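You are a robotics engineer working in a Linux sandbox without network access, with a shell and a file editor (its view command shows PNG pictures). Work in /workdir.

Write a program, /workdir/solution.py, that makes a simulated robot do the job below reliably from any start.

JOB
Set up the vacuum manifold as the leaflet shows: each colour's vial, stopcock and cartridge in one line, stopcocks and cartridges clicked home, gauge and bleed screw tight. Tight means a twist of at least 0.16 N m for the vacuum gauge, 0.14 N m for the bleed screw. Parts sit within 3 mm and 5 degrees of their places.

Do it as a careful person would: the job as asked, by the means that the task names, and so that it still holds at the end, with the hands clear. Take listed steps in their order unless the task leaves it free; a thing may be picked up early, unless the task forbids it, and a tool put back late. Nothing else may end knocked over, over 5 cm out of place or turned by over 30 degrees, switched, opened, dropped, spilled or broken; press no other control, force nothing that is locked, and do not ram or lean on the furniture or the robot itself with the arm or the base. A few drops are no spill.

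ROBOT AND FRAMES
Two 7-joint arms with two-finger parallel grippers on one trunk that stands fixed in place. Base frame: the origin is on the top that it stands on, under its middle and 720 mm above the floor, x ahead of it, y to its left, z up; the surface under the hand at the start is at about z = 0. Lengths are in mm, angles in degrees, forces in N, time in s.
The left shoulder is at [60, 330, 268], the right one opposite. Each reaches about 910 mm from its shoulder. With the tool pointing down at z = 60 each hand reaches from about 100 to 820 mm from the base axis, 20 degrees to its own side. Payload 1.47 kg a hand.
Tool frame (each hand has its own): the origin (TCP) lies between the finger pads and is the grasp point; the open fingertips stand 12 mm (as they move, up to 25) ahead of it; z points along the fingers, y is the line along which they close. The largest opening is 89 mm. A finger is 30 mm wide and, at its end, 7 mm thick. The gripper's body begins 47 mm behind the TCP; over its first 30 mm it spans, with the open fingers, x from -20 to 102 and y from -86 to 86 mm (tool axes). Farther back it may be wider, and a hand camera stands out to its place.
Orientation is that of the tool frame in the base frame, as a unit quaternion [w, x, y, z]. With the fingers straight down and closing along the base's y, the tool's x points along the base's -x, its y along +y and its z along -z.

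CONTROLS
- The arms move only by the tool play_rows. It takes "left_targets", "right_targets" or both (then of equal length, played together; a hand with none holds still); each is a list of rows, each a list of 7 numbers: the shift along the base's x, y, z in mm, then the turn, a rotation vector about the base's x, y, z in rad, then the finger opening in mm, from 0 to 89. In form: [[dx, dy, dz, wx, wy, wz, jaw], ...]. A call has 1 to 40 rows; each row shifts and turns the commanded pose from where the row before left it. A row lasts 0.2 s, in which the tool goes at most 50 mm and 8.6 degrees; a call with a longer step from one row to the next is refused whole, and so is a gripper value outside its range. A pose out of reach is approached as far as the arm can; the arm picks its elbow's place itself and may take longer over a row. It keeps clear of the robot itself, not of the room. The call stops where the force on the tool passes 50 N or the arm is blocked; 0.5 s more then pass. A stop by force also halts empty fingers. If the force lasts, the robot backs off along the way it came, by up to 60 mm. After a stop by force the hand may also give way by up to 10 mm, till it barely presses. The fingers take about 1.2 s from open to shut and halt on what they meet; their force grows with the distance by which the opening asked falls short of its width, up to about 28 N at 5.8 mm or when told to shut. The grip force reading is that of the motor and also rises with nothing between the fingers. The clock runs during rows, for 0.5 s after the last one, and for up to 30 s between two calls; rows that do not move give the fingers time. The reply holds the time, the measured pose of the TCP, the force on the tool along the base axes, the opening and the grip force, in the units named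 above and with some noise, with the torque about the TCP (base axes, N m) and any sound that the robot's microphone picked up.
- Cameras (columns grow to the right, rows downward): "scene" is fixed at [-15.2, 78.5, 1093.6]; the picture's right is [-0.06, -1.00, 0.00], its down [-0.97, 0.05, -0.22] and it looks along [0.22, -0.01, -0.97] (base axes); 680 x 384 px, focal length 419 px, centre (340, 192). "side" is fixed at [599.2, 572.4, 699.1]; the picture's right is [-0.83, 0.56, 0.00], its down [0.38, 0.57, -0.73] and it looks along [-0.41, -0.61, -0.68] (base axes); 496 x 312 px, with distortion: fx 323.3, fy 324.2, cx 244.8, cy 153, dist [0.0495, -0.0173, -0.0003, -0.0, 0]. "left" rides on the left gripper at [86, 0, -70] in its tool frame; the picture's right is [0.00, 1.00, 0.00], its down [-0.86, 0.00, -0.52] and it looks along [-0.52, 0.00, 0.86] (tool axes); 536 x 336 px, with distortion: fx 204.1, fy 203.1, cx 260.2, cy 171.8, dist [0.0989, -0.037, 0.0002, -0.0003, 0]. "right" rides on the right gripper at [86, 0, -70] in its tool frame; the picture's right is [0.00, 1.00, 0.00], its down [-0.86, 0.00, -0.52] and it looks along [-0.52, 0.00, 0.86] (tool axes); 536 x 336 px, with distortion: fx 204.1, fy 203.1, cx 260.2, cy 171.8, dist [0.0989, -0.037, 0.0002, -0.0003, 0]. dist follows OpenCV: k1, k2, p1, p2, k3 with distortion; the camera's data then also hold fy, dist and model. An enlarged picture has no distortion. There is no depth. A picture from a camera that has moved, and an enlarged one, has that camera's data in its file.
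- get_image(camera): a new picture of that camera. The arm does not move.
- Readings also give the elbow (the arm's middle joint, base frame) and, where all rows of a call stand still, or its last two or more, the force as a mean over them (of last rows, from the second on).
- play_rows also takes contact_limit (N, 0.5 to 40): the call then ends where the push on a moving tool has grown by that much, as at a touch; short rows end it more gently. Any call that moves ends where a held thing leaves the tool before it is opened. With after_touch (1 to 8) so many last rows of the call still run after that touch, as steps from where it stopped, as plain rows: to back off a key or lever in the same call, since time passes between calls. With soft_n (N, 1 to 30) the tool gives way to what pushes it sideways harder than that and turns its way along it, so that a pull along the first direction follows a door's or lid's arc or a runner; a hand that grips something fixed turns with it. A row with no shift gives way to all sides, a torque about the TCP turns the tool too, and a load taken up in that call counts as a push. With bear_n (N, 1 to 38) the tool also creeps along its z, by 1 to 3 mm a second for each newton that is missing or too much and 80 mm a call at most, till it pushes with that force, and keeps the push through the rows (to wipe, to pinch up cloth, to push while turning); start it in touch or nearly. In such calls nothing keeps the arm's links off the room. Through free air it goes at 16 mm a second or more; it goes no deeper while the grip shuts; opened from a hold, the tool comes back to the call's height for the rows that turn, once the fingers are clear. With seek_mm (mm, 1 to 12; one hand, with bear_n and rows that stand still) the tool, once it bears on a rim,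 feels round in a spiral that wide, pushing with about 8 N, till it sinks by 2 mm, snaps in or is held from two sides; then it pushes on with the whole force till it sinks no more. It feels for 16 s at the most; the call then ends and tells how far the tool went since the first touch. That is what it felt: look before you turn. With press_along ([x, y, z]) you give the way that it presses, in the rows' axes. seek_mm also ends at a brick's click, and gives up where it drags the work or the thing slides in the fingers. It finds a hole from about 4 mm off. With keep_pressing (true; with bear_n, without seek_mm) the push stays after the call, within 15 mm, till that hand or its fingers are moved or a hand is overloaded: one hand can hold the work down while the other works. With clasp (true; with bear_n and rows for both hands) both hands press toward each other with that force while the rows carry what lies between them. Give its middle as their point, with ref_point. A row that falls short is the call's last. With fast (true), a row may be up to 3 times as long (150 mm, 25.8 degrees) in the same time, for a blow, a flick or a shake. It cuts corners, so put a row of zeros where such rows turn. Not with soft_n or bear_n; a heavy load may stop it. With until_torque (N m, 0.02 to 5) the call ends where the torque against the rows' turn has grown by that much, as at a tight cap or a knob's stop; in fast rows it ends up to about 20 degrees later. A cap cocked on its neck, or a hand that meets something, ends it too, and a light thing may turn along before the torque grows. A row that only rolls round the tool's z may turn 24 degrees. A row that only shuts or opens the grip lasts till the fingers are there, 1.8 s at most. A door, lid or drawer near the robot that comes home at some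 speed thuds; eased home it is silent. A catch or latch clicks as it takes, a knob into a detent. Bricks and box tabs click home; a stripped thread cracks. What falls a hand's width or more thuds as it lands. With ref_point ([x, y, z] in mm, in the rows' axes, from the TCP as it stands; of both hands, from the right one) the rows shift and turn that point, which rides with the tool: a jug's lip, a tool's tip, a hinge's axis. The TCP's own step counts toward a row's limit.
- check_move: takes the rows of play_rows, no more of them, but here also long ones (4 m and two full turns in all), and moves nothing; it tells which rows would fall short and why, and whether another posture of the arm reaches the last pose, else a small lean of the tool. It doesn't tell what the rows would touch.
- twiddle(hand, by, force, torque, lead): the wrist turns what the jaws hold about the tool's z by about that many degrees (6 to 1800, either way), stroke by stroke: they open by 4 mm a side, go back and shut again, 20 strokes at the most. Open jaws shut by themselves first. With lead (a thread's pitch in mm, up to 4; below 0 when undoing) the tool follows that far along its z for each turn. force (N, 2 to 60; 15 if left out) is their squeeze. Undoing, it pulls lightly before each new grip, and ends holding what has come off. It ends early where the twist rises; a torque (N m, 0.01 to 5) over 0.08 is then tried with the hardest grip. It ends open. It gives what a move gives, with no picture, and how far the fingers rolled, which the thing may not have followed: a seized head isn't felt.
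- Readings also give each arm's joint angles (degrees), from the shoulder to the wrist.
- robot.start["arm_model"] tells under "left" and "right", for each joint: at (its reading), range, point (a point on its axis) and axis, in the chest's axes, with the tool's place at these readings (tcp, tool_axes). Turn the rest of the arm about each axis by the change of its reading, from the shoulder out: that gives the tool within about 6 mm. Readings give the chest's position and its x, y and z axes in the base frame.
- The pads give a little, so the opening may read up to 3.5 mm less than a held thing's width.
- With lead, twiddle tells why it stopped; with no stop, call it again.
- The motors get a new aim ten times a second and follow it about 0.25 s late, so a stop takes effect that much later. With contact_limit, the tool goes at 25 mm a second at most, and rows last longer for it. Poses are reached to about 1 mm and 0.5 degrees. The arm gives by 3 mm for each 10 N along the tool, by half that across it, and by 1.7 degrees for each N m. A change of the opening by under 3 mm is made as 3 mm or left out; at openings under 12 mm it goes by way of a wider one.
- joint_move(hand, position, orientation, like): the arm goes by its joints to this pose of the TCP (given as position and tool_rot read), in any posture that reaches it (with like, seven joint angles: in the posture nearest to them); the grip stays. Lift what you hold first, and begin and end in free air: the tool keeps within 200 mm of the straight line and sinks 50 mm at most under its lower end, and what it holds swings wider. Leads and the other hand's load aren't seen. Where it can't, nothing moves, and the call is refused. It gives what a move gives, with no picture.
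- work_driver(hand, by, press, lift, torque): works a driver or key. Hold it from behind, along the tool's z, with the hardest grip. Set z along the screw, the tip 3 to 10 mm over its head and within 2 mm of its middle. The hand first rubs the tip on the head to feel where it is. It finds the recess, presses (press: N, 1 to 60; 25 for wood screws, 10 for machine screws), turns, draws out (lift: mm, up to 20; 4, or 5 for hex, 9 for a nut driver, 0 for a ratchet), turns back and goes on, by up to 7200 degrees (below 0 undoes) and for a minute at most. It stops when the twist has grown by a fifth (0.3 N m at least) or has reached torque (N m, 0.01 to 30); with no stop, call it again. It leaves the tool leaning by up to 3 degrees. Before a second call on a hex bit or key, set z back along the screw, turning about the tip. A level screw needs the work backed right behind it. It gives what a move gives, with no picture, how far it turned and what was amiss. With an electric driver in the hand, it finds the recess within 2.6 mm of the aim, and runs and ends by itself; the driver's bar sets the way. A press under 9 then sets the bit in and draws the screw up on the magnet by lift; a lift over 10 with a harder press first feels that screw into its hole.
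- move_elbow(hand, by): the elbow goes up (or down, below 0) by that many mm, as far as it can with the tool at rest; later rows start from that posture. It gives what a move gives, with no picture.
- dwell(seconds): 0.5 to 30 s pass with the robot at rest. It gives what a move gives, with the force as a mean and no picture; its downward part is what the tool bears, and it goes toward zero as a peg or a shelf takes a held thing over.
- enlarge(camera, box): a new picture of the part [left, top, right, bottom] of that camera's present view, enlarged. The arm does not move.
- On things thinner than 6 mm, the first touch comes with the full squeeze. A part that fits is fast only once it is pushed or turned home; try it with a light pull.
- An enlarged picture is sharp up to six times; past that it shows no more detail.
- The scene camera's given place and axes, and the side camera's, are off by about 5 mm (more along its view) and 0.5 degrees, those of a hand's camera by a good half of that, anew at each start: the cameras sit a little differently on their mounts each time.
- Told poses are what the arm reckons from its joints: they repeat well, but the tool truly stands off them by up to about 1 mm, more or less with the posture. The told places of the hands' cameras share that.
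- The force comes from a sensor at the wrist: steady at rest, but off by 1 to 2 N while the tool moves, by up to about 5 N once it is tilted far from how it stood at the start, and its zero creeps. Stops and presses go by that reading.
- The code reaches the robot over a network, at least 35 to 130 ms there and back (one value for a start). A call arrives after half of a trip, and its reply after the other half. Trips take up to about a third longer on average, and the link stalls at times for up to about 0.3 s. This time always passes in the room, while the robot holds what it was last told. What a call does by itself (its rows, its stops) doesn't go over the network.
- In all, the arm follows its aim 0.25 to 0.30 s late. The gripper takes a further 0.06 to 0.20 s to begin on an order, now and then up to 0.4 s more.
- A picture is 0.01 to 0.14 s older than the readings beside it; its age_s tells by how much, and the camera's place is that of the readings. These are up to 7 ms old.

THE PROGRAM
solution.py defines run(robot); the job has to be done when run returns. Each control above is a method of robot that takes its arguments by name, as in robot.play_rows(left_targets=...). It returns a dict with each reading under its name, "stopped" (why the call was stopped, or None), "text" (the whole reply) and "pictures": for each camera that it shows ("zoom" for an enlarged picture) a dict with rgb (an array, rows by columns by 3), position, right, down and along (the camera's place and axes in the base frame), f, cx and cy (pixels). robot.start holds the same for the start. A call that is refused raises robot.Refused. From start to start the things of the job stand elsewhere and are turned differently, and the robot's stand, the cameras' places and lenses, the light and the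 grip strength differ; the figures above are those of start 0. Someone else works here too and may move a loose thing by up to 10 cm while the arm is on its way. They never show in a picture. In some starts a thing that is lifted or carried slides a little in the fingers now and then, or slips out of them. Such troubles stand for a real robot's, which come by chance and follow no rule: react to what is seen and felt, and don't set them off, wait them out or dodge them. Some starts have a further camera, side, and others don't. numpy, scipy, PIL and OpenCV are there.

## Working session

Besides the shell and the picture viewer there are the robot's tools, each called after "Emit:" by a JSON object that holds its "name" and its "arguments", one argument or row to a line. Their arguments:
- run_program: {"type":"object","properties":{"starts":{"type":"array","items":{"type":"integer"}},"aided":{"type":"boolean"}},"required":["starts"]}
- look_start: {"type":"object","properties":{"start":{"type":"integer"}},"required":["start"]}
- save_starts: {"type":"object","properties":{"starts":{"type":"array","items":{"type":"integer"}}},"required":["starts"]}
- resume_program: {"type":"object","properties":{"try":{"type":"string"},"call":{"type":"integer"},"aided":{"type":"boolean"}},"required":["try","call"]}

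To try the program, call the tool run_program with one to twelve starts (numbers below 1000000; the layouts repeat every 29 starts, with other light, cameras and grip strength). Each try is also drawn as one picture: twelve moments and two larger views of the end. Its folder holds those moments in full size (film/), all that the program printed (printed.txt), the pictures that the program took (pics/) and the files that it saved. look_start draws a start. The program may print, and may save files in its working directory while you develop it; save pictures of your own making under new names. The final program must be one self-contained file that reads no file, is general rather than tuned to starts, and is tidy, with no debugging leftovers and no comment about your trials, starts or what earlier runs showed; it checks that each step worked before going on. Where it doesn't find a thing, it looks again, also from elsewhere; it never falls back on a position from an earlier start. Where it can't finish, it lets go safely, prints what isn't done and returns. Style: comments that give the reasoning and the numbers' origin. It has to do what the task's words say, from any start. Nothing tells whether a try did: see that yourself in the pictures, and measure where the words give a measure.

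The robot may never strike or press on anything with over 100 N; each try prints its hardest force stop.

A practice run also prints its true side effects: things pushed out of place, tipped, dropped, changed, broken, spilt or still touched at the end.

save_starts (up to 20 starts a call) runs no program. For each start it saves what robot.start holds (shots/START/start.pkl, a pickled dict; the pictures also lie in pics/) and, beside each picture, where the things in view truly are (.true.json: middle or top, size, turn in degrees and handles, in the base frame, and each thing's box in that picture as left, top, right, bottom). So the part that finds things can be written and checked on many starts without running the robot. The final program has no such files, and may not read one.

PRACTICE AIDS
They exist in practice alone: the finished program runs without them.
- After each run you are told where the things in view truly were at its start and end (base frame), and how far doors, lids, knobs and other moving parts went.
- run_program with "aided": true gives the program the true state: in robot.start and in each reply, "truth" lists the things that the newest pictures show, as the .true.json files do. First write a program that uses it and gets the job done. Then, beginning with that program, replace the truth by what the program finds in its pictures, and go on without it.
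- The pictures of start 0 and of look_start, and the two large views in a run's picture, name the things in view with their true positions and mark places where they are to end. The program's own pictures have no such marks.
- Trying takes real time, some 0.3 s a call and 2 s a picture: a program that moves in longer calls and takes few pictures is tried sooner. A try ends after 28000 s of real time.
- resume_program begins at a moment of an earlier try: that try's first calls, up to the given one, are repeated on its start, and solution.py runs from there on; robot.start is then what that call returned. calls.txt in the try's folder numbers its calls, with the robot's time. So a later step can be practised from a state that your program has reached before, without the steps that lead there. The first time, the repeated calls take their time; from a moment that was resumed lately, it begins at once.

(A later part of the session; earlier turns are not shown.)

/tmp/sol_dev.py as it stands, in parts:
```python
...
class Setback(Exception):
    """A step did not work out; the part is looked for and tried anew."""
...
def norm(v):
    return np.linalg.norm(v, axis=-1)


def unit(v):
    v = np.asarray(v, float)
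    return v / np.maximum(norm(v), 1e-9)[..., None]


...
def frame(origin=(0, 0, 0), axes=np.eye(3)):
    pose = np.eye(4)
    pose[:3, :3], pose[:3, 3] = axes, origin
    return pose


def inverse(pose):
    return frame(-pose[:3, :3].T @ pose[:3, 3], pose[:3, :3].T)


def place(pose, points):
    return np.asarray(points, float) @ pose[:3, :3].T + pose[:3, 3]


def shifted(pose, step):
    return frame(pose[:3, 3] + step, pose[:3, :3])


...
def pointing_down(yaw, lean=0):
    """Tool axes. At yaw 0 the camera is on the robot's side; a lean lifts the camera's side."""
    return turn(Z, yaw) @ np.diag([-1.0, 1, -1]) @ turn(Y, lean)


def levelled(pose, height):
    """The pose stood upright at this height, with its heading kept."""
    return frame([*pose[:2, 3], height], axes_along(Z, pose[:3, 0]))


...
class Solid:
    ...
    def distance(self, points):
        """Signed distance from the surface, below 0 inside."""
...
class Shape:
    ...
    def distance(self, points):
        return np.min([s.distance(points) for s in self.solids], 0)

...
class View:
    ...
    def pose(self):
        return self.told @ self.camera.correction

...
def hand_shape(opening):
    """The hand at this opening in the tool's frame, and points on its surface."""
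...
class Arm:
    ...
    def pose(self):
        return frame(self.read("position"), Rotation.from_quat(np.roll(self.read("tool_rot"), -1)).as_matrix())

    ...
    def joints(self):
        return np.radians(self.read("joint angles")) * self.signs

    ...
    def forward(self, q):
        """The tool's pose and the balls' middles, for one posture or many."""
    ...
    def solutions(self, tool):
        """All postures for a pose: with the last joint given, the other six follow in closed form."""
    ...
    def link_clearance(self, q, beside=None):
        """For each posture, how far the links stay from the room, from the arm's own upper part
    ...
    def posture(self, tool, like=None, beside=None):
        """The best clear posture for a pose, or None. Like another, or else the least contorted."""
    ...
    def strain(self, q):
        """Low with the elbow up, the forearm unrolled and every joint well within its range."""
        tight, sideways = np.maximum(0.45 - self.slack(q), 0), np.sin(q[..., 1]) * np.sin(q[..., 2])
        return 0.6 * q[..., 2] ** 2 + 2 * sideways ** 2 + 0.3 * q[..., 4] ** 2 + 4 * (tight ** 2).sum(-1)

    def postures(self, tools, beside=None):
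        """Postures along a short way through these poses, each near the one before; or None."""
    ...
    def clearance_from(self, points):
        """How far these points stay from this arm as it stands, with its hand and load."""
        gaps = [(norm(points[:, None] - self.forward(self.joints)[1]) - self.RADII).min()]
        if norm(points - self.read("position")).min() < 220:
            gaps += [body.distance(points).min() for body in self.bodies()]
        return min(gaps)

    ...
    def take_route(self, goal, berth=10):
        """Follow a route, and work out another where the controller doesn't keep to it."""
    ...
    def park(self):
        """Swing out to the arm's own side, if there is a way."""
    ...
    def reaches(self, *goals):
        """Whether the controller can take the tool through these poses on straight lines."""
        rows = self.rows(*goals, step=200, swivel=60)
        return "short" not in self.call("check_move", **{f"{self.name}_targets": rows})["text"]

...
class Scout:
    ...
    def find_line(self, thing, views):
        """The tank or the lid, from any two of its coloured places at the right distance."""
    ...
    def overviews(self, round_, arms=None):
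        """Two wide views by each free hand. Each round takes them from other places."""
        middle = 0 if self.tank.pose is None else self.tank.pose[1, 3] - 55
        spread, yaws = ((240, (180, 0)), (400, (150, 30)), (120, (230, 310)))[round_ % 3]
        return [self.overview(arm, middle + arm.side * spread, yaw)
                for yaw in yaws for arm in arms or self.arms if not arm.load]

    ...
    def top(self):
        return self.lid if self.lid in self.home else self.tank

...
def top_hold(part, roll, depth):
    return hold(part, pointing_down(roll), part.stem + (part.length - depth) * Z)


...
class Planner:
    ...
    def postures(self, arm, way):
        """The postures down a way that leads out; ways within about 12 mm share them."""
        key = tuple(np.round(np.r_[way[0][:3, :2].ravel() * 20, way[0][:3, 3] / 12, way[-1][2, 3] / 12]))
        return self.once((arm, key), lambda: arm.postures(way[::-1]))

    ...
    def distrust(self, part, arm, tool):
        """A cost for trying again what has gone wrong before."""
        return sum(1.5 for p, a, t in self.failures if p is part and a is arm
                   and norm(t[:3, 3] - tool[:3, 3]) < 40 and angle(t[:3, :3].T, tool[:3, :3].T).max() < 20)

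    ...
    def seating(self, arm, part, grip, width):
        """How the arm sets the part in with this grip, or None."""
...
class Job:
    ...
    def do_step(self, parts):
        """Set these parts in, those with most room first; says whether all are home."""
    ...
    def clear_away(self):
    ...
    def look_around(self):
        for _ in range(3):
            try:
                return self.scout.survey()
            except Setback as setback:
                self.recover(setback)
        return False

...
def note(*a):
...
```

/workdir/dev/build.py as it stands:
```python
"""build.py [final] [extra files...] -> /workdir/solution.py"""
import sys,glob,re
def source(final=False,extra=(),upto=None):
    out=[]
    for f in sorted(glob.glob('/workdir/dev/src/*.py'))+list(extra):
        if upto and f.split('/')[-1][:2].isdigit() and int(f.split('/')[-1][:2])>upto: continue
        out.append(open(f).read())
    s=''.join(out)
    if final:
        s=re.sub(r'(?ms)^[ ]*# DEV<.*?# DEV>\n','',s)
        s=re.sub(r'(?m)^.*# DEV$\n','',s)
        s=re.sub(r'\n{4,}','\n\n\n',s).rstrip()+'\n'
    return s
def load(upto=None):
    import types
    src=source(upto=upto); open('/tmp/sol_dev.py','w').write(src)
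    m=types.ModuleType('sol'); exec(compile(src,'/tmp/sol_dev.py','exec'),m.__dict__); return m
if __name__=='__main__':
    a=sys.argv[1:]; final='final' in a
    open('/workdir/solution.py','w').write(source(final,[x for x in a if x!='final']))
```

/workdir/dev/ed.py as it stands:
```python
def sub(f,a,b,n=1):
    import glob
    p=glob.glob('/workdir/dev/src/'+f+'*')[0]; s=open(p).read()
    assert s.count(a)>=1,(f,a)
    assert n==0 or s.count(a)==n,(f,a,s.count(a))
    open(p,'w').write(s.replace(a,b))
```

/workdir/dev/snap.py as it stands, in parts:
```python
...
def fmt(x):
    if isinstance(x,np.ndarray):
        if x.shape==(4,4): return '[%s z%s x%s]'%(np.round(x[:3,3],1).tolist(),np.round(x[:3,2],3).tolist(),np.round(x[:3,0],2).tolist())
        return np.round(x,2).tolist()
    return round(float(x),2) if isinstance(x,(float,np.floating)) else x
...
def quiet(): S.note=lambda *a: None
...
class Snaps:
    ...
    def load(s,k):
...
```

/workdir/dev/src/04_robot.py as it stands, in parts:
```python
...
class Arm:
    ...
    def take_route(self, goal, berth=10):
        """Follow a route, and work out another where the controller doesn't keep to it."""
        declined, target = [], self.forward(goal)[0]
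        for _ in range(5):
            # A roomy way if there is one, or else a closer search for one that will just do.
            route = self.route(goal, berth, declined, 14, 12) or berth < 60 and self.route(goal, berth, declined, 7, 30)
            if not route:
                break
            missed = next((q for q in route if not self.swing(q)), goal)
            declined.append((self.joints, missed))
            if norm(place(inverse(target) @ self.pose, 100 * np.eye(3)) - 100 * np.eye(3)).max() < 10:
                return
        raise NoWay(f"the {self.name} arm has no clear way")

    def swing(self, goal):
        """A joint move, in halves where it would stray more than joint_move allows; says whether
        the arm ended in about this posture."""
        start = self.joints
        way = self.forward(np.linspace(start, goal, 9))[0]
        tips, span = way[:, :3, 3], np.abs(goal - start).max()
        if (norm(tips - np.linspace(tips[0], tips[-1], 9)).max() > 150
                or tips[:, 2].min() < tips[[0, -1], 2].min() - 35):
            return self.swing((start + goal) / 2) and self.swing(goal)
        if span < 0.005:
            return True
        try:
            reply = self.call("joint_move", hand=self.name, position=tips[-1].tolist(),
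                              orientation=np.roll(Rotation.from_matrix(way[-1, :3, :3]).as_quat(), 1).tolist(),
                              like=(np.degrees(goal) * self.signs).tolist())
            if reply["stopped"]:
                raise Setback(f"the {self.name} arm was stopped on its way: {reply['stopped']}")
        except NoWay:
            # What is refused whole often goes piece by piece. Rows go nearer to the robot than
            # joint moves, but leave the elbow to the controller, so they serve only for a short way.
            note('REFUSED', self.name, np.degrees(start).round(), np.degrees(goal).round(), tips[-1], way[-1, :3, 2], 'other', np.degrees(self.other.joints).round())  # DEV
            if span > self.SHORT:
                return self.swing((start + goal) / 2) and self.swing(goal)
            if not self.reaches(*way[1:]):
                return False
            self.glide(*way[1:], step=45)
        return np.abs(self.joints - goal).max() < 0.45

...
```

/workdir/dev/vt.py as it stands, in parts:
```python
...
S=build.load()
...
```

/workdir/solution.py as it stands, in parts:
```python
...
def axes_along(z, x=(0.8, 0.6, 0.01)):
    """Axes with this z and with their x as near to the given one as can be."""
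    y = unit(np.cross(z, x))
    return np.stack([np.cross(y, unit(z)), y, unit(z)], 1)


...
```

View /workdir/view/a.png

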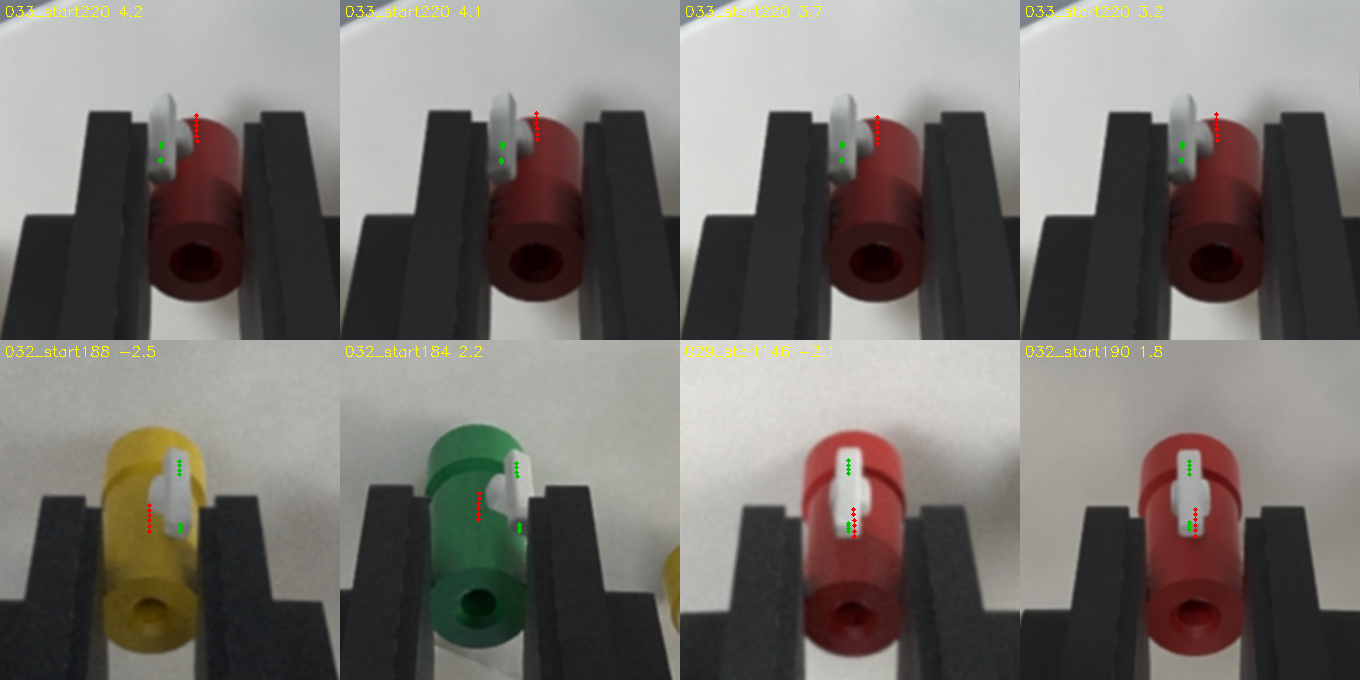

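```bash
cd /workdir && cat > /tmp/r4.py <<'EOF'
import sys,time; sys.path.insert(0,'/workdir/dev')
from snap import *
quiet()
R=Snaps('033_start194'); f,a,kw=R.load(62); L,A=R.job.arms; part=a[0]
print(R.name,fmt(part.pose),[ (t.name,fmt(t.middle)) for t in R.job.room.things if t.pose is not None and np.linalg.norm((t.middle-part.middle)[:2])<200])
held=S.top_hold(part,180,part.head)
# what the left/right arm could do: scan yaw and pitch
pts=S.hand_shape(37.6)[1]
for pitch in (0,12,20,30,42):
  for arm in (A,L):
    row=[]
    for yaw in range(0,360,30):
        best=None
        for sg in (1,-1):
            axes=S.pointing_down(yaw,sg*pitch); tool=S.frame(part.pose[:3,3]+(0,0,22)-axes[:,2]*20,axes)
            way=[tool,tool@S.frame(-65*S.Z)]
            col=min(A.base.distance(S.place(t,pts)).min() for t in way)
            q=arm.postures(way[::-1])
            if q is not None: row.append('%d%s:c%d/l%d/s%.1f'%(yaw,'+-'[sg<0],col,arm.link_clearance(np.array(q)).min(),arm.strain(q[-1])))
            if pitch==0: break
    print(pitch,arm.name,' '.join(row))
EOF
timeout 280 python -u /tmp/r4.py
```

```text
picking [[134.2, -244.1, -0.0] z[-0.0, 0.0, 1.0] x[0.98, -0.17, 0.0]] [('base', [42.7, -329.9, 165.0]), ('fittings holder', [321.17, -242.25, 7.98]), ('red stopcock', [133.96, -151.33, 5.61]), ('yellow cartridge', [248.2, -338.73, 8.93]), ('bleed screw', [134.21, -244.07, 15.25])]
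0 right 
0 left 
12 right 0+:c-9/l10/s3.5 90+:c-20/l4/s3.8 120+:c-15/l18/s3.1 180-:c0/l28/s3.9 210-:c6/l28/s3.8 240-:c9/l28/s3.9 270-:c5/l28/s3.9 300-:c-15/l18/s3.2
12 left 
20 right 0+:c-9/l13/s3.1 30+:c-41/l5/s4.3 60+:c-40/l4/s4.6 120+:c-9/l21/s3.1 150-:c-17/l28/s3.1 180-:c11/l28/s4.1 210-:c21/l28/s4.3 240-:c24/l28/s4.4 270-:c14/l28/s4.4 300-:c-9/l28/s3.2 330+:c-17/l25/s3.0
20 left 
30 right 120+:c-2/l1/s2.4 120-:c-32/l10/s3.4 150+:c-28/l22/s3.1 150-:c-11/l28/s3.1 300+:c-32/l10/s3.2 300-:c-2/l4/s3.2 330+:c-11/l26/s2.4
30 left 
42 right 30+:c1/l28/s1.8 60+:c4/l28/s2.0 90+:c0/l28/s1.3 120-:c-32/l28/s2.6 150+:c-27/l27/s2.2 180-:c13/l28/s0.6 210-:c22/l28/s0.4 240-:c26/l28/s0.3 270-:c15/l28/s0.5 300+:c-32/l22/s2.3 330-:c-27/l21/s3.2
42 left 
```

```bash
cd /workdir && cat > /tmp/e2.py <<'EOF'
import sys; sys.path.insert(0,'/workdir/dev')
from ed import sub
sub('06','''min(abs(pose[1, 3]) / 500, 0.2)
''','''min(abs(pose[1, 3]) / 500, 0.2)
            yield self.cramping(arm, plan.way, plan.opening)
''')
sub('06','''    @staticmethod
    def slant_limit(part):''','''    @staticmethod
    def cramping(arm, way, opening):
        """A cost for taking the hand close by its own arm's column, which the controller may refuse."""
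        return (25 - min(arm.base.distance(place(tool, hand_shape(opening)[1][::2])).min() for tool in way)) / 5

    @staticmethod
    def slant_limit(part):''')
sub('06','''            yield self.distrust(part, plan.arm, plan.way[0])
''','''            yield self.distrust(part, plan.arm, plan.way[0]) + max(self.cramping(plan.arm, plan.way + plan.sweep, 0), 0)
''')
EOF
python /tmp/e2.py; cat > /tmp/r5.py <<'EOF'
import sys,time; sys.path.insert(0,'/workdir/dev')
from snap import *
quiet()
R=Snaps('033_start194'); f,a,kw=R.load(62); L,A=R.job.arms; part=a[0]; P=R.job.planner
for n in range(3):
    t=time.time(); p=f(*a,**kw); print(round(time.time()-t),p.arm.name,p.use,round(p.cost,2),fmt(p.way[0]),fmt(p.grip),np.degrees(p.posture).round(),'col',25-5*P.cramping(p.arm,p.way,p.opening))
    if p.use=='set in':
        s=P.seating(p.arm,part,p.grip,p.width); print('   seat',round(s.cost,2),fmt(s.way[0]))
    P.failures.append((part,p.arm,p.way[0]))
f,a,kw=R.load(67); t=time.time(); p=f(*a,**kw); print('rake',round(time.time()-t),p.cost,[fmt(x) for x in p.way+p.sweep],np.degrees(p.posture).round())
print([ (np.degrees(q).round(), p.arm.link_clearance(q[None]).round()) for q in p.arm.postures(p.way[::-1]+p.sweep) or []])
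EOF
timeout 500 python -u /tmp/r5.py
```

```text
60 right set in 4.53 [[138.6, -234.7, 42.4] z[-0.283, -0.606, -0.743] x[0.31, 0.67, -0.67]] [[20.7, 0.0, 38.4] z[-0.669, -0.0, -0.743] x[0.19, 0.97, -0.17]] [ 52.  -7.   8. 153.  -3.  76.  -4.] col 24.729082221990396
   seat 0.0 [[334.7, -94.3, 145.9] z[-0.669, -0.003, -0.743] x[0.74, 0.0, -0.67]]
56 right set in 5.08 [[132.3, -222.2, 30.6] z[0.058, -0.667, -0.743] x[-0.06, 0.74, -0.67]] [[4.2, -0.0, 37.4] z[-0.669, -0.0, -0.743] x[-0.19, 0.97, 0.17]] [ 83.  -6.  -4. 155. -11.  73.  -8.] col 23.9595003944319
   seat 0.07 [[346.3, -94.2, 134.1] z[-0.669, -0.003, -0.743] x[0.74, 0.0, -0.67]]
67 right set in 5.31 [[144.7, -231.6, 30.7] z[-0.22, -0.262, -0.94] x[0.6, 0.72, -0.34]] [[-4.8, 0.0, 34.4] z[-0.342, -0.0, -0.94] x[0.47, 0.87, -0.17]] [ 126.   23.  -87.  148. -157.  -54.  148.] col 36.13572899177575
   seat 0.03 [[324.4, -110.6, 134.2] z[-0.001, 0.342, -0.94] x[0.0, -0.94, -0.34]]
rake 26 4.59361552909441 ['[[165.6, -260.8, 31.5] z[0.067, -0.508, -0.858] x[0.58, 0.72, -0.38]]', '[[161.2, -227.8, 87.3] z[0.067, -0.508, -0.858] x[0.58, 0.72, -0.38]]', '[[161.2, -227.8, 87.3] z[0.067, -0.508, -0.858] x[0.58, 0.72, -0.38]]', '[[132.7, -241.8, 31.5] z[0.067, -0.508, -0.858] x[0.58, 0.72, -0.38]]', '[[85.0, -214.3, 31.5] z[0.067, -0.508, -0.858] x[0.58, 0.72, -0.38]]'] [  49.   11.   26.  148.  160.  -53. -144.]
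[(array([  49.,   11.,   26.,  148.,  160.,  -53., -144.]), array([28.])), (array([  49.,   11.,   26.,  148.,  160.,  -53., -144.]), array([28.])), (array([  50.,   19.,   23.,  153.,  151.,  -42., -134.]), array([28.])), (array([  56.,   21.,   26.,  151.,  155.,  -43., -130.]), array([28.])), (array([  72.,   22.,   20.,  146.,  166.,  -44., -130.]), array([1.]))]
```

```bash
cd /workdir && grep -H -E "^SET (bleed|gauge)" runs/0[23]*/log.txt | grep -v -E "z\[[^]]*, -(1\.0|0\.9[0-9]*)\]" | cut -c1-170 | head; grep -H -c "RAKE" runs/03[0-3]*/log.txt | grep -v ":0"
```

```text
runs/031_start157/log.txt:1
runs/033_start194/log.txt:1
runs/033_start202/log.txt:1
```

```bash
cd /workdir && cat > /tmp/e3.py <<'EOF'
import sys; sys.path.insert(0,'/workdir/dev')
from ed import sub
sub('04','''        for _ in range(5):
            # A roomy way''','''        for _ in range(6):
            # A roomy way''')
sub('04','''            if not route:
                break
''','''            if not route:
                if self.link_clearance(self.joints[None])[0] < 0 and self.edge_out():
                    continue
                break
''')
sub('04','''    def swing(self, goal):''','''    def edge_out(self):
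        """Rows may leave the arm so cramped that no route leads on. Take the hand a step toward
        the free space in front of the shoulder; says whether there was room for that."""
        tool, outline = self.pose, self.outline()
        free = self.shoulder + 340 * X - tool[:3, 3]
        least = min(self.room.distance(place(tool, outline)).min() - 1, 10)
        ways = [unit(v) for v in itertools.product((-1, 0, 1), (-1, 0, 1), (0, 1)) if np.dot(v, free) > 0]
        for way in sorted(ways, key=lambda v: -v @ free):
            points = place(tool, outline) + np.arange(10, 61, 10)[:, None, None] * way
            if (self.room.distance(points).min() > least and self.other.clearance_from(points[-1]) > 30
                    and self.reaches(shifted(tool, 60 * way))):
                note('EDGE OUT', self.name, tool, way)  # DEV
                self.glide(shifted(tool, 60 * way))
                return True
        return False

    def swing(self, goal):''')
EOF
python /tmp/e3.py; cat > /tmp/r6.py <<'EOF'
import sys,time; sys.path.insert(0,'/workdir/dev')
from snap import *
from scipy.spatial.transform import Rotation as Ro
R=Snaps('033_start194'); R.load(67); L,A=R.job.arms
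part=[p for p in R.job.scout.parts if p.kind=='bleed'][0]; part.pose=None
tool,Q=pickle.load(open('/tmp/stuck.pkl','rb'))
def setq(q):
    t=A.forward(q)[0]; A.readings.update({'right_position':t[:3,3],'right_tool_rot':np.roll(Ro.from_matrix(t[:3,:3]).as_quat(),1),'right_finger_gap':0.0,'right_joint angles':np.degrees(q)*A.signs})
def near(g):
    q=A.solutions(g)
    if not len(q): return None
    q=q[S.norm(q-A.joints).argmin()]
    return q if np.abs(q-A.joints).max()<0.9 else None
A.reaches=lambda g: near(g) is not None
def glide(g): setq(near(g)); print('   now',np.degrees(A.joints).round(),A.link_clearance(A.joints[None]).round())
A.glide=glide
def swing(q): setq(q); print('   swing',np.degrees(q).round()); return True
A.swing=swing
goal=A.posture(S.frame((400,-300,400),S.pointing_down(0)))
for ref in ([-9,-37,107,147,-164,-54,-158],[66,20,49,149,153,-58,-96]):
    q=Q[S.norm(np.degrees(Q)-ref).argmin()]; setq(q); print(np.degrees(q).round(),A.link_clearance(q[None]).round()); t=time.time()
    try: A.take_route(goal); print('ok',round(time.time()-t))
    except S.Setback as e: print(e,round(time.time()-t))
EOF
timeout 500 python -u /tmp/r6.py
```

```text
[  -9.  -37.  107.  147. -164.  -54. -158.] [-25.]
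EDGE OUT right [[80.4, -209.0, 83.5] z[0.382, -0.456, -0.804] x[0.59, 0.79, -0.17]] [0.71, 0.0, 0.71]
   now [  -5.  -38.   89.  148. -169.  -58. -168.] [28.]
   swing [  12.  -40.   78.  149. -168.  -67. -166.]
   swing [ -14.  -35.   64.  139. -141.  -55. -122.]
   swing [-46. -32.  34. 112.  18.  96. 166.]
ok 3
[ 66.  20.  49. 149. 153. -58. -96.] [-25.]
EDGE OUT right [[80.4, -209.0, 83.5] z[0.382, -0.456, -0.804] x[0.59, 0.79, -0.17]] [0.71, 0.0, 0.71]
   now [  53.    7.   50.  150.  157.  -62. -114.] [-24.]
   swing [  38.  -11.   40.  154.  136.  -66. -117.]
   swing [-46. -32.  34. 112.  18.  96. 166.]
ok 3
```

```bash
cd /workdir && grep -H -c "manifold has moved" runs/0[23]*/log.txt | grep -v ":0"; grep -n "for cls\|names\|wrap" dev/src/09_dev.py | head; sed -n 140,210p dev/src/03_vision.py | grep -n -i "screen\|hidden\|missed"
```

```text
runs/021_start102/log.txt:5
runs/021_start104/log.txt:1
runs/021_start109/log.txt:2
runs/021_start111/log.txt:3
runs/021_start90/log.txt:3
runs/021_start92/log.txt:4
52:def dev_wrap(cls, name, quiet=False):
76:    for name in ('locate', 'track', 'fit_grip', 'find_line', 'find_leads', 'calibrate', 'sight_manifold', 'fit_lever'): dev_wrap(Scout, name)
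77:    for name in ('picking', 'seating', 'meeting', 'staging', 'raking'): dev_wrap(Planner, name, True)
11:    for screen in (*screens, *view.hands):
12:        aside = norm(np.cross(screen.middle - origins[0], unit(view.eye - origins[0])))
13:        if screen.shape is not shape and aside < screen.shape.radius + 2 * shape.radius:
14:            local = inverse(screen.pose)
15:            seen &= ~screen.shape.hides(place(local, world), unit(view.eye - world) @ local[:3, :3].T, colours)
16:    missed, seen = h[bare & ~seen], bare & seen
19:        return h, world, world, *np.zeros((3, 0)), missed
41:    return h, world, across, (offsets[pick] + fine) * step, np.minimum(peak, 1), step, missed
48:def fit(views, shape, poses, stray=FREE, axes=np.eye(3), screens=(), reaches=(5, 5, 3, 2, 1.2)):
60:        h, points, across, offset, sure, step, missed = map(
61:            np.concatenate, zip(*[find_edges(v, shape, poses, reach, screens) for v in views]))
65:            np.bincount(h, minlength=count) + 0.25 * np.bincount(missed, minlength=count) + 3 * len(views))
```

```bash
cd /workdir && cat > /tmp/e4.py <<'EOF'
import sys; sys.path.insert(0,'/workdir/dev')
from ed import sub
sub('05','''        if seen is not None:
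            top.pose = seen
        else:
            for round_ in range(3):
                top.pose = self.find_line(top, self.overviews(round_, [arm.other]))
                if top.pose is not None:
                    break
            arm.other.park()
            if top.pose is None:
                top.pose = before
                raise Setback(f"the {top.name} can't be found")
            if norm(place(top.pose @ inverse(before), point) - point) < 3:
                top.pose = before       # which was seen from nearer
        self.tank.pose = levelled(top.pose, 0)
''','''        if seen is None:
            for round_ in range(3):
                seen = self.find_line(top, self.overviews(round_, [arm.other]))
                if seen is not None:
                    break
            arm.other.park()
            if seen is None:
                raise Setback(f"the {top.name} can't be found")
            if norm(place(seen @ inverse(before), point) - point) < 3:
                seen = before       # which was seen from nearer
        top.pose = seen
        self.tank.pose = levelled(seen, 0)
''')
sub('05','''        found, screens = [], [p for p in self.home if p.pose is not None]
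''','''        found = []
''')
sub('05','LEVEL, screens=screens) for pose in poses[:40]]','LEVEL, screens=self.home) for pose in poses[:40]]')
sub('07','''        if plan is None or tries % 3 == 2:
''','''        standing = abs(part.pose[2, 2]) > 0.95      # a push may well tip it over, so that is a last resort
        if plan is None or (tries % 3 == 2 and tries > 2 * standing):
''')
sub('07','''        round_ = abs(pose[2, 2]) > 0.95 and len(part.spins) > 1
''','''        round_ = standing and len(part.spins) > 1
''')
sub('07','''        if self.look_around():
            for kinds in (("vial",), ("lid",), ("gauge", "bleed"), ("stopcock",), ("cartridge",)):
                if not self.do_step([p for p in scout.parts + [scout.lid] if p.kind in kinds]):
                    break
        self.clear_away()
''','''        try:
            if self.look_around():
                for kinds in (("vial",), ("lid",), ("gauge", "bleed"), ("stopcock",), ("cartridge",)):
                    if not self.do_step([p for p in scout.parts + [scout.lid] if p.kind in kinds]):
                        break
        except Exception as fault:      # whatever it is, the hands still have to let go safely
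            import traceback; note(traceback.format_exc())  # DEV
            print(f"Stopped by a fault: {fault!r}")
        self.clear_away()
''')
EOF
python /tmp/e4.py; grep -n "home.add\|home.remove\|\.pose = None\|\.pose, .* = .*None\|, None$" dev/src/0[57]*.py
```

```text
dev/src/05_scout.py:447:            part.pose = None
dev/src/07_job.py:49:            return scout.home.add(part)     # it is in its port after all, and would take the lid along
dev/src/07_job.py:83:        arm.load, arm.grip, part.pose = part, inverse(arm.pose) @ part.pose, None
dev/src/07_job.py:127:        arm.load.pose, arm.load = pose, None
dev/src/07_job.py:215:        scout.home.add(part)
dev/src/07_job.py:283:            scout.home.remove(part)
dev/src/07_job.py:302:            scout.home.remove(part)
dev/src/07_job.py:336:                    arm.load.pose, arm.load = levelled(arm.pose @ arm.grip, 0), None
```

```bash
cd /workdir && python dev/build.py final && awk 'length>120{print FILENAME": "FNR": "length}' solution.py; python -m py_compile solution.py && diff dev/final_034.py solution.py; ls runs | tail -3; head -c 1500 runs/035*/printed.txt
```

```text
solution.py: 1619: 124
439a440,448
>     def midline(self, points, across, look, near, far):
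>         """How far across from these points the picture is most alike on both sides, judged by its
>         edges from near to far. Unlike a single edge, that doesn't shift with blur or light."""
>         steps = np.arange(-far, far + 0.01, 0.05)
>         level = feature(self.sample(self.pixel(points[:, None] + steps[:, None] * across)), look)
>         slopes = np.gradient(level, axis=1) * (np.abs(steps) >= near)
>         match = -sum(np.convolve(s, s, "same") for s in slopes)     # at twice the line's offset
>         return steps[(match * (np.abs(steps) < 4)).argmax()] / 2
> 
632c641
<         reply = self.arm.robot.enlarge(camera=self.arm.name, box=box)
---
>         reply = self.arm.call("enlarge", camera=self.arm.name, box=box)
688a698
>         self.clicked = False                # whether that has been heard to click home
712a723
>         self.clicked |= "snap" in reply["text"]
897c908
<         for _ in range(5):
---
>         for _ in range(6):
900a912,913
>                 if self.link_clearance(self.joints[None])[0] < 0 and self.edge_out():
>                     continue
907a921,935
>     def edge_out(self):
>         """Rows may leave the arm so cramped that no route leads on. Take the hand a step toward
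>         the free space in front of the shoulder; says whether there was room for that."""
>         tool, outline = self.pose, self.outline()
>         free = self.shoulder + 340 * X - tool[:3, 3]
>         least = min(self.room.distance(place(tool, outline)).min() - 1, 10)
>         ways = [unit(v) for v in itertools.product((-1, 0, 1), (-1, 0, 1), (0, 1)) if np.dot(v, free) > 0]
>         for way in sorted(ways, key=lambda v: -v @ free):
>             points = place(tool, outline) + np.arange(10, 61, 10)[:, None, None] * way
>             if (self.room.distance(points).min() > least and self.other.clearance_from(points[-1]) > 30
>                     and self.reaches(shifted(tool, 60 * way))):
>                 self.glide(shifted(tool, 60 * way))
>                 return True
>         return False
> 
1014c1042
<         """Creep straight down till the hand bears this force; gives what the replies said.
---
>         """Creep straight down till the hand bears this force.
1018d1045
<         text = ""
1022d1048
<             text += reply["text"]
1025d1050
<         return text
1214c1239
<         things = (self.tank, self.lid, *self.parts, *(arm.base for arm in self.arms))
---
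>         things = (self.tank, self.lid, self.holders[1], *self.parts, *(arm.base for arm in self.arms))
1517,1519c1542
<         if seen is not None:
<             top.pose = seen
<         else:
---
>         if seen is None:
1521,1522c1544,1545
<                 top.pose = self.find_line(top, self.overviews(round_, [arm.other]))
<                 if top.pose is not None:
---
>                 seen = self.find_line(top, self.overviews(round_, [arm.other]))
>                 if seen is not None:
1525,1526c1548
<             if top.pose is None:
<                 top.pose = before
---
>             if seen is None:
1528,1530c1550,1553
<             if norm(place(top.pose @ inverse(before), point) - point) < 3:
<                 top.pose = before       # which was seen from nearer
<         self.tank.pose = levelled(top.pose, 0)
---
>             if norm(place(seen @ inverse(before), point) - point) < 3:
>                 seen = before       # which was seen from nearer
>         top.pose = seen
>         self.tank.pose = levelled(seen, 0)
1582a1606,1620
>     def sight_lever(self, arm):
>         """A stopcock's pose in the hand that holds its top, to within a degree about its axis."""
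>         view, tool = self.look_at_load(arm, arm), arm.pose
>         pose, across = self.fit_lever(arm, tool @ arm.grip, [view]), tool[:3, 1]
>         if arm.gap > 13.4:      # a pad rests on the lever
>             return pose
>         # Shut on the body, the fingertips have its axis midway between them. The lever's two ends,
>         # 10.6 mm from the axis, stand clear of its hub.
>         tips = place(tool, [(15, 0, finger_reach(arm.gap) - k) for k in range(2, 8)])
>         ends = place(pose, [(10.6, 0, z) for z in (9.5, 10.5, 11.5, 12.5, 23, 23.5, 24, 24.5)])
>         aside = ((ends.mean(0) - tool[:3, 3]) @ across + view.midline(ends, across, "white", 0, 3)
>                  - view.midline(tips, across, "dark", 7.5, 16))
>         ahead = unit(pose[:3, 0] - across * (pose[:3, 0] @ across))
>         return frame(pose[:3, 3], axes_along(pose[:3, 2], aside * across + np.sqrt(max(10.6 ** 2 - aside ** 2, 0)) * ahead))
> 
1697a1736,1740
>     def cramping(arm, way, opening):
>         """A cost for taking the hand close by its own arm's column, which the controller may refuse."""
>         return (25 - min(arm.base.distance(place(tool, hand_shape(opening)[1][::2])).min() for tool in way)) / 5
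> 
>     @staticmethod
1867a1911
>             yield self.cramping(arm, plan.way, plan.opening)
1938c1982
<             yield self.distrust(part, plan.arm, plan.way[0])
---
>             yield self.distrust(part, plan.arm, plan.way[0]) + max(self.cramping(plan.arm, plan.way + plan.sweep, 0), 0)
2032c2076,2077
<         if plan is None or tries % 3 == 2:
---
>         standing = abs(part.pose[2, 2]) > 0.95      # a push may well tip it over, so that is a last resort
>         if plan is None or (tries % 3 == 2 and tries > 2 * standing):
2043c2088
<         round_ = abs(pose[2, 2]) > 0.95 and len(part.spins) > 1
---
>         round_ = standing and len(part.spins) > 1
2158c2203
<         unloaded = arm.read("ft_force")
---
>         unloaded, arm.clicked = arm.read("ft_force"), False
2163c2208
<         heard = arm.press(12 if part.kind == "cartridge" else LIGHT_PUSH, unloaded)
---
>         arm.press(12 if part.kind == "cartridge" else LIGHT_PUSH, unloaded)
2165c2210
<         if tip()[2] > entered and "snap" not in heard:      # it may be on the hole's rim
---
>         if tip()[2] > entered and not arm.clicked:      # it may be on the hole's rim
2167c2212
<             heard += arm.press(7 if part.kind == "stopcock" else 9, unloaded, seek_mm=4)
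---
>             arm.press(7 if part.kind == "stopcock" else 9, unloaded, seek_mm=4)
2169,2170c2214,2215
<         if part.kind == "stopcock" and "snap" not in heard:
<             arm.ease(unloaded)
---
>         arm.ease(unloaded)
>         if part.kind == "stopcock" and not arm.clicked:
2173,2178c2218,2223
<             for _ in range(2):
<                 if "snap" not in heard and tip()[2] < part.mouth:
<                     heard += arm.press(FIRM_PUSH, unloaded)
<             done = "snap" in heard
<         arm.ease(unloaded)
<         if not (done or (part.kind not in ("vial", "lid") and self.holds_fast(arm, seat[:3, 3]))):
---
>             for _ in range(3):      # one that is a little cocked may click only as the push comes off
>                 if not arm.clicked and tip()[2] < part.mouth:
>                     arm.press(FIRM_PUSH, unloaded)
>                     arm.ease(unloaded)
>             done = arm.clicked
>         if not (done or (part.kind not in ("vial", "lid") and self.holds_fast(arm, unloaded))):
2189c2234,2235
<     def holds_fast(self, arm, port):
---
>     @staticmethod
>     def holds_fast(arm, unloaded):
2192c2238
<         The wrist hardly feels so light a load, so rise by 10 mm and see if the lid comes along.
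---
>         Raised by 8 mm, a loose part is out of its port's grip, but the lid hangs on with about 3 N.
2194,2197c2240,2245
<         start, before = arm.pose, self.scout.sight_manifold(arm.camera.look(port, 170))
<         arm.glide(shifted(start, 10 * Z), step=3)
<         after = self.scout.sight_manifold(arm.camera.look(port, 170))
<         if before is None or (after is not None and norm(place(after @ inverse(before), port) - port) < 3):
---
>         start = arm.pose
>         for _ in range(8):
>             if arm.pose[2, 3] < start[2, 3] + 8:
>                 arm.nudge(3 * Z)
>         arm.call("dwell", seconds=0.5)
>         if (unloaded - arm.read("ft_force"))[2] < 1:
2199a2248,2249
>         arm.press(LIGHT_PUSH, unloaded)
>         arm.ease(unloaded)
2205c2255
<             pose = self.scout.fit_lever(arm, arm.pose @ arm.grip, [self.scout.look_at_load(arm, arm)])
---
>             pose = self.scout.sight_lever(arm)
2341,2344c2391,2397
<         if self.look_around():
<             for kinds in (("vial",), ("lid",), ("gauge", "bleed"), ("stopcock",), ("cartridge",)):
<                 if not self.do_step([p for p in scout.parts + [scout.lid] if p.kind in kinds]):
<                     break
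---
>         try:
>             if self.look_around():
>                 for kinds in (("vial",), ("lid",), ("gauge", "bleed"), ("stopcock",), ("cartridge",)):
>                     if not self.do_step([p for p in scout.parts + [scout.lid] if p.kind in kinds]):
>                         break
>         except Exception as fault:      # whatever it is, the hands still have to let go safely
>             print(f"Stopped by a fault: {fault!r}")
034_start311
035_start303
036_start303
start 922.6 ['left_position: [231.0, 710.0, 400.2]', 'left_ft_force: [0.4, 1.7, 0.6]', 'left_mean force: [0.36, 1.65, 0.62]', 'left_finger_gap: 32.0', 'right_position: [325.1, 45.5, 152.7]', 'right_ft_force: [-0.6, -0.3, 2.9]', 'right_mean force: [-1.17, -1.4, 6.74]', 'right_finger_gap: 12.9', "right joints allow a turn about the tool's z of: [300.0, -50.0]", 'the right tool went since the first touch: [-0.5, -1.3, -5.1]', 'stopped in row 10 (right hand): it sank and bears again, or is held from two sides; the commanded pose is now the measured one']
Traceback (most recent call last):
  File "solution.py", line 7, in run
    show('enl', robot.enlarge(camera=hand, box=[200, 150, 320, 225]))
    ~~~~^^^^^^^^^^^^^^^^^^^^^^^^^^^^^^^^^^^^^^^^^^^^^^^^^^^^^^^^^^^^^
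  File "solution.py", line 2, in show
    print(tag, r['time'], [l for l in r['text'].split('\n') if not l.startswith(('chest', 'time', 'truth', 'left_j', 'right_j', 'left_e', 'right_e', 'left_tool', 'right_tool','left_wr','right_wr','left_gr','right_gr'))])
               ~^^^^^^^^
KeyError: 'time'
```

```bash
cd /workdir && grep -m2 "^enl" runs/036*/printed.txt | cut -c1-300; python - <<'EOF'
import sys; sys.path.insert(0,'/workdir/dev')
from ed import sub
sub('05','''        ahead = unit(pose[:3, 0] - across * (pose[:3, 0] @ across))
        return frame(pose[:3, 3], axes_along(pose[:3, 2], aside * across + np.sqrt(max(10.6 ** 2 - aside ** 2, 0)) * ahead))
''','''        ahead = unit(pose[:3, 0] - across * (pose[:3, 0] @ across)) * np.sqrt(max(10.6 ** 2 - aside ** 2, 0))
        return frame(pose[:3, 3], axes_along(pose[:3, 2], ahead + aside * across))
''')
EOF
timeout 100 python -u /tmp/l5.py | head -2; python dev/build.py final && awk 'length>120{print FILENAME": "FNR": "length}' solution.py; python -m py_compile solution.py && cp solution.py dev/final_037.py && cp -r dev/src dev/src_037; grep -n "note(\|DEV\|trace(" solution.py
```

```text
enl None ['1.69 times; it has an f, cx and cy of its own'] {'manifold lid': ([331.0, 109.0, 105.0], 0, -90.0), 'blue stopcock': ([323.0, 47.0, 120.0], 5, -91.0)}
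enl None ['1.69 times; it has an f, cx and cy of its own'] {'manifold lid': ([331.0, 110.0, 105.0], 0, -90.0), 'blue stopcock': ([323.0, 47.0, 119.0], 6, -91.0)}
[ 0.6   0.05 12.66] [1.39 0.9  0.33] [[ 3.2  3.8  4.7  5.8  5.8  6.7]
 [ 2.2  2.5  3.2  3.7  4.1  4.2]
Traceback (most recent call last):
  File "/tmp/l5.py", line 21, in <module>
    print(r['d'],r['k'],E[i].round(1),'axis',round(a,2),'lever',round(l,2),'yaw',r['yaw'])
    ~~~~~^^^^^^^^^^^^^^^^^^^^^^^^^^^^^^^^^^^^^^^^^^^^^^^^^^^^^^^^^^^^^^^^^^^^^^^^^^^^^^^^^
BrokenPipeError: [Errno 32] Broken pipe
```

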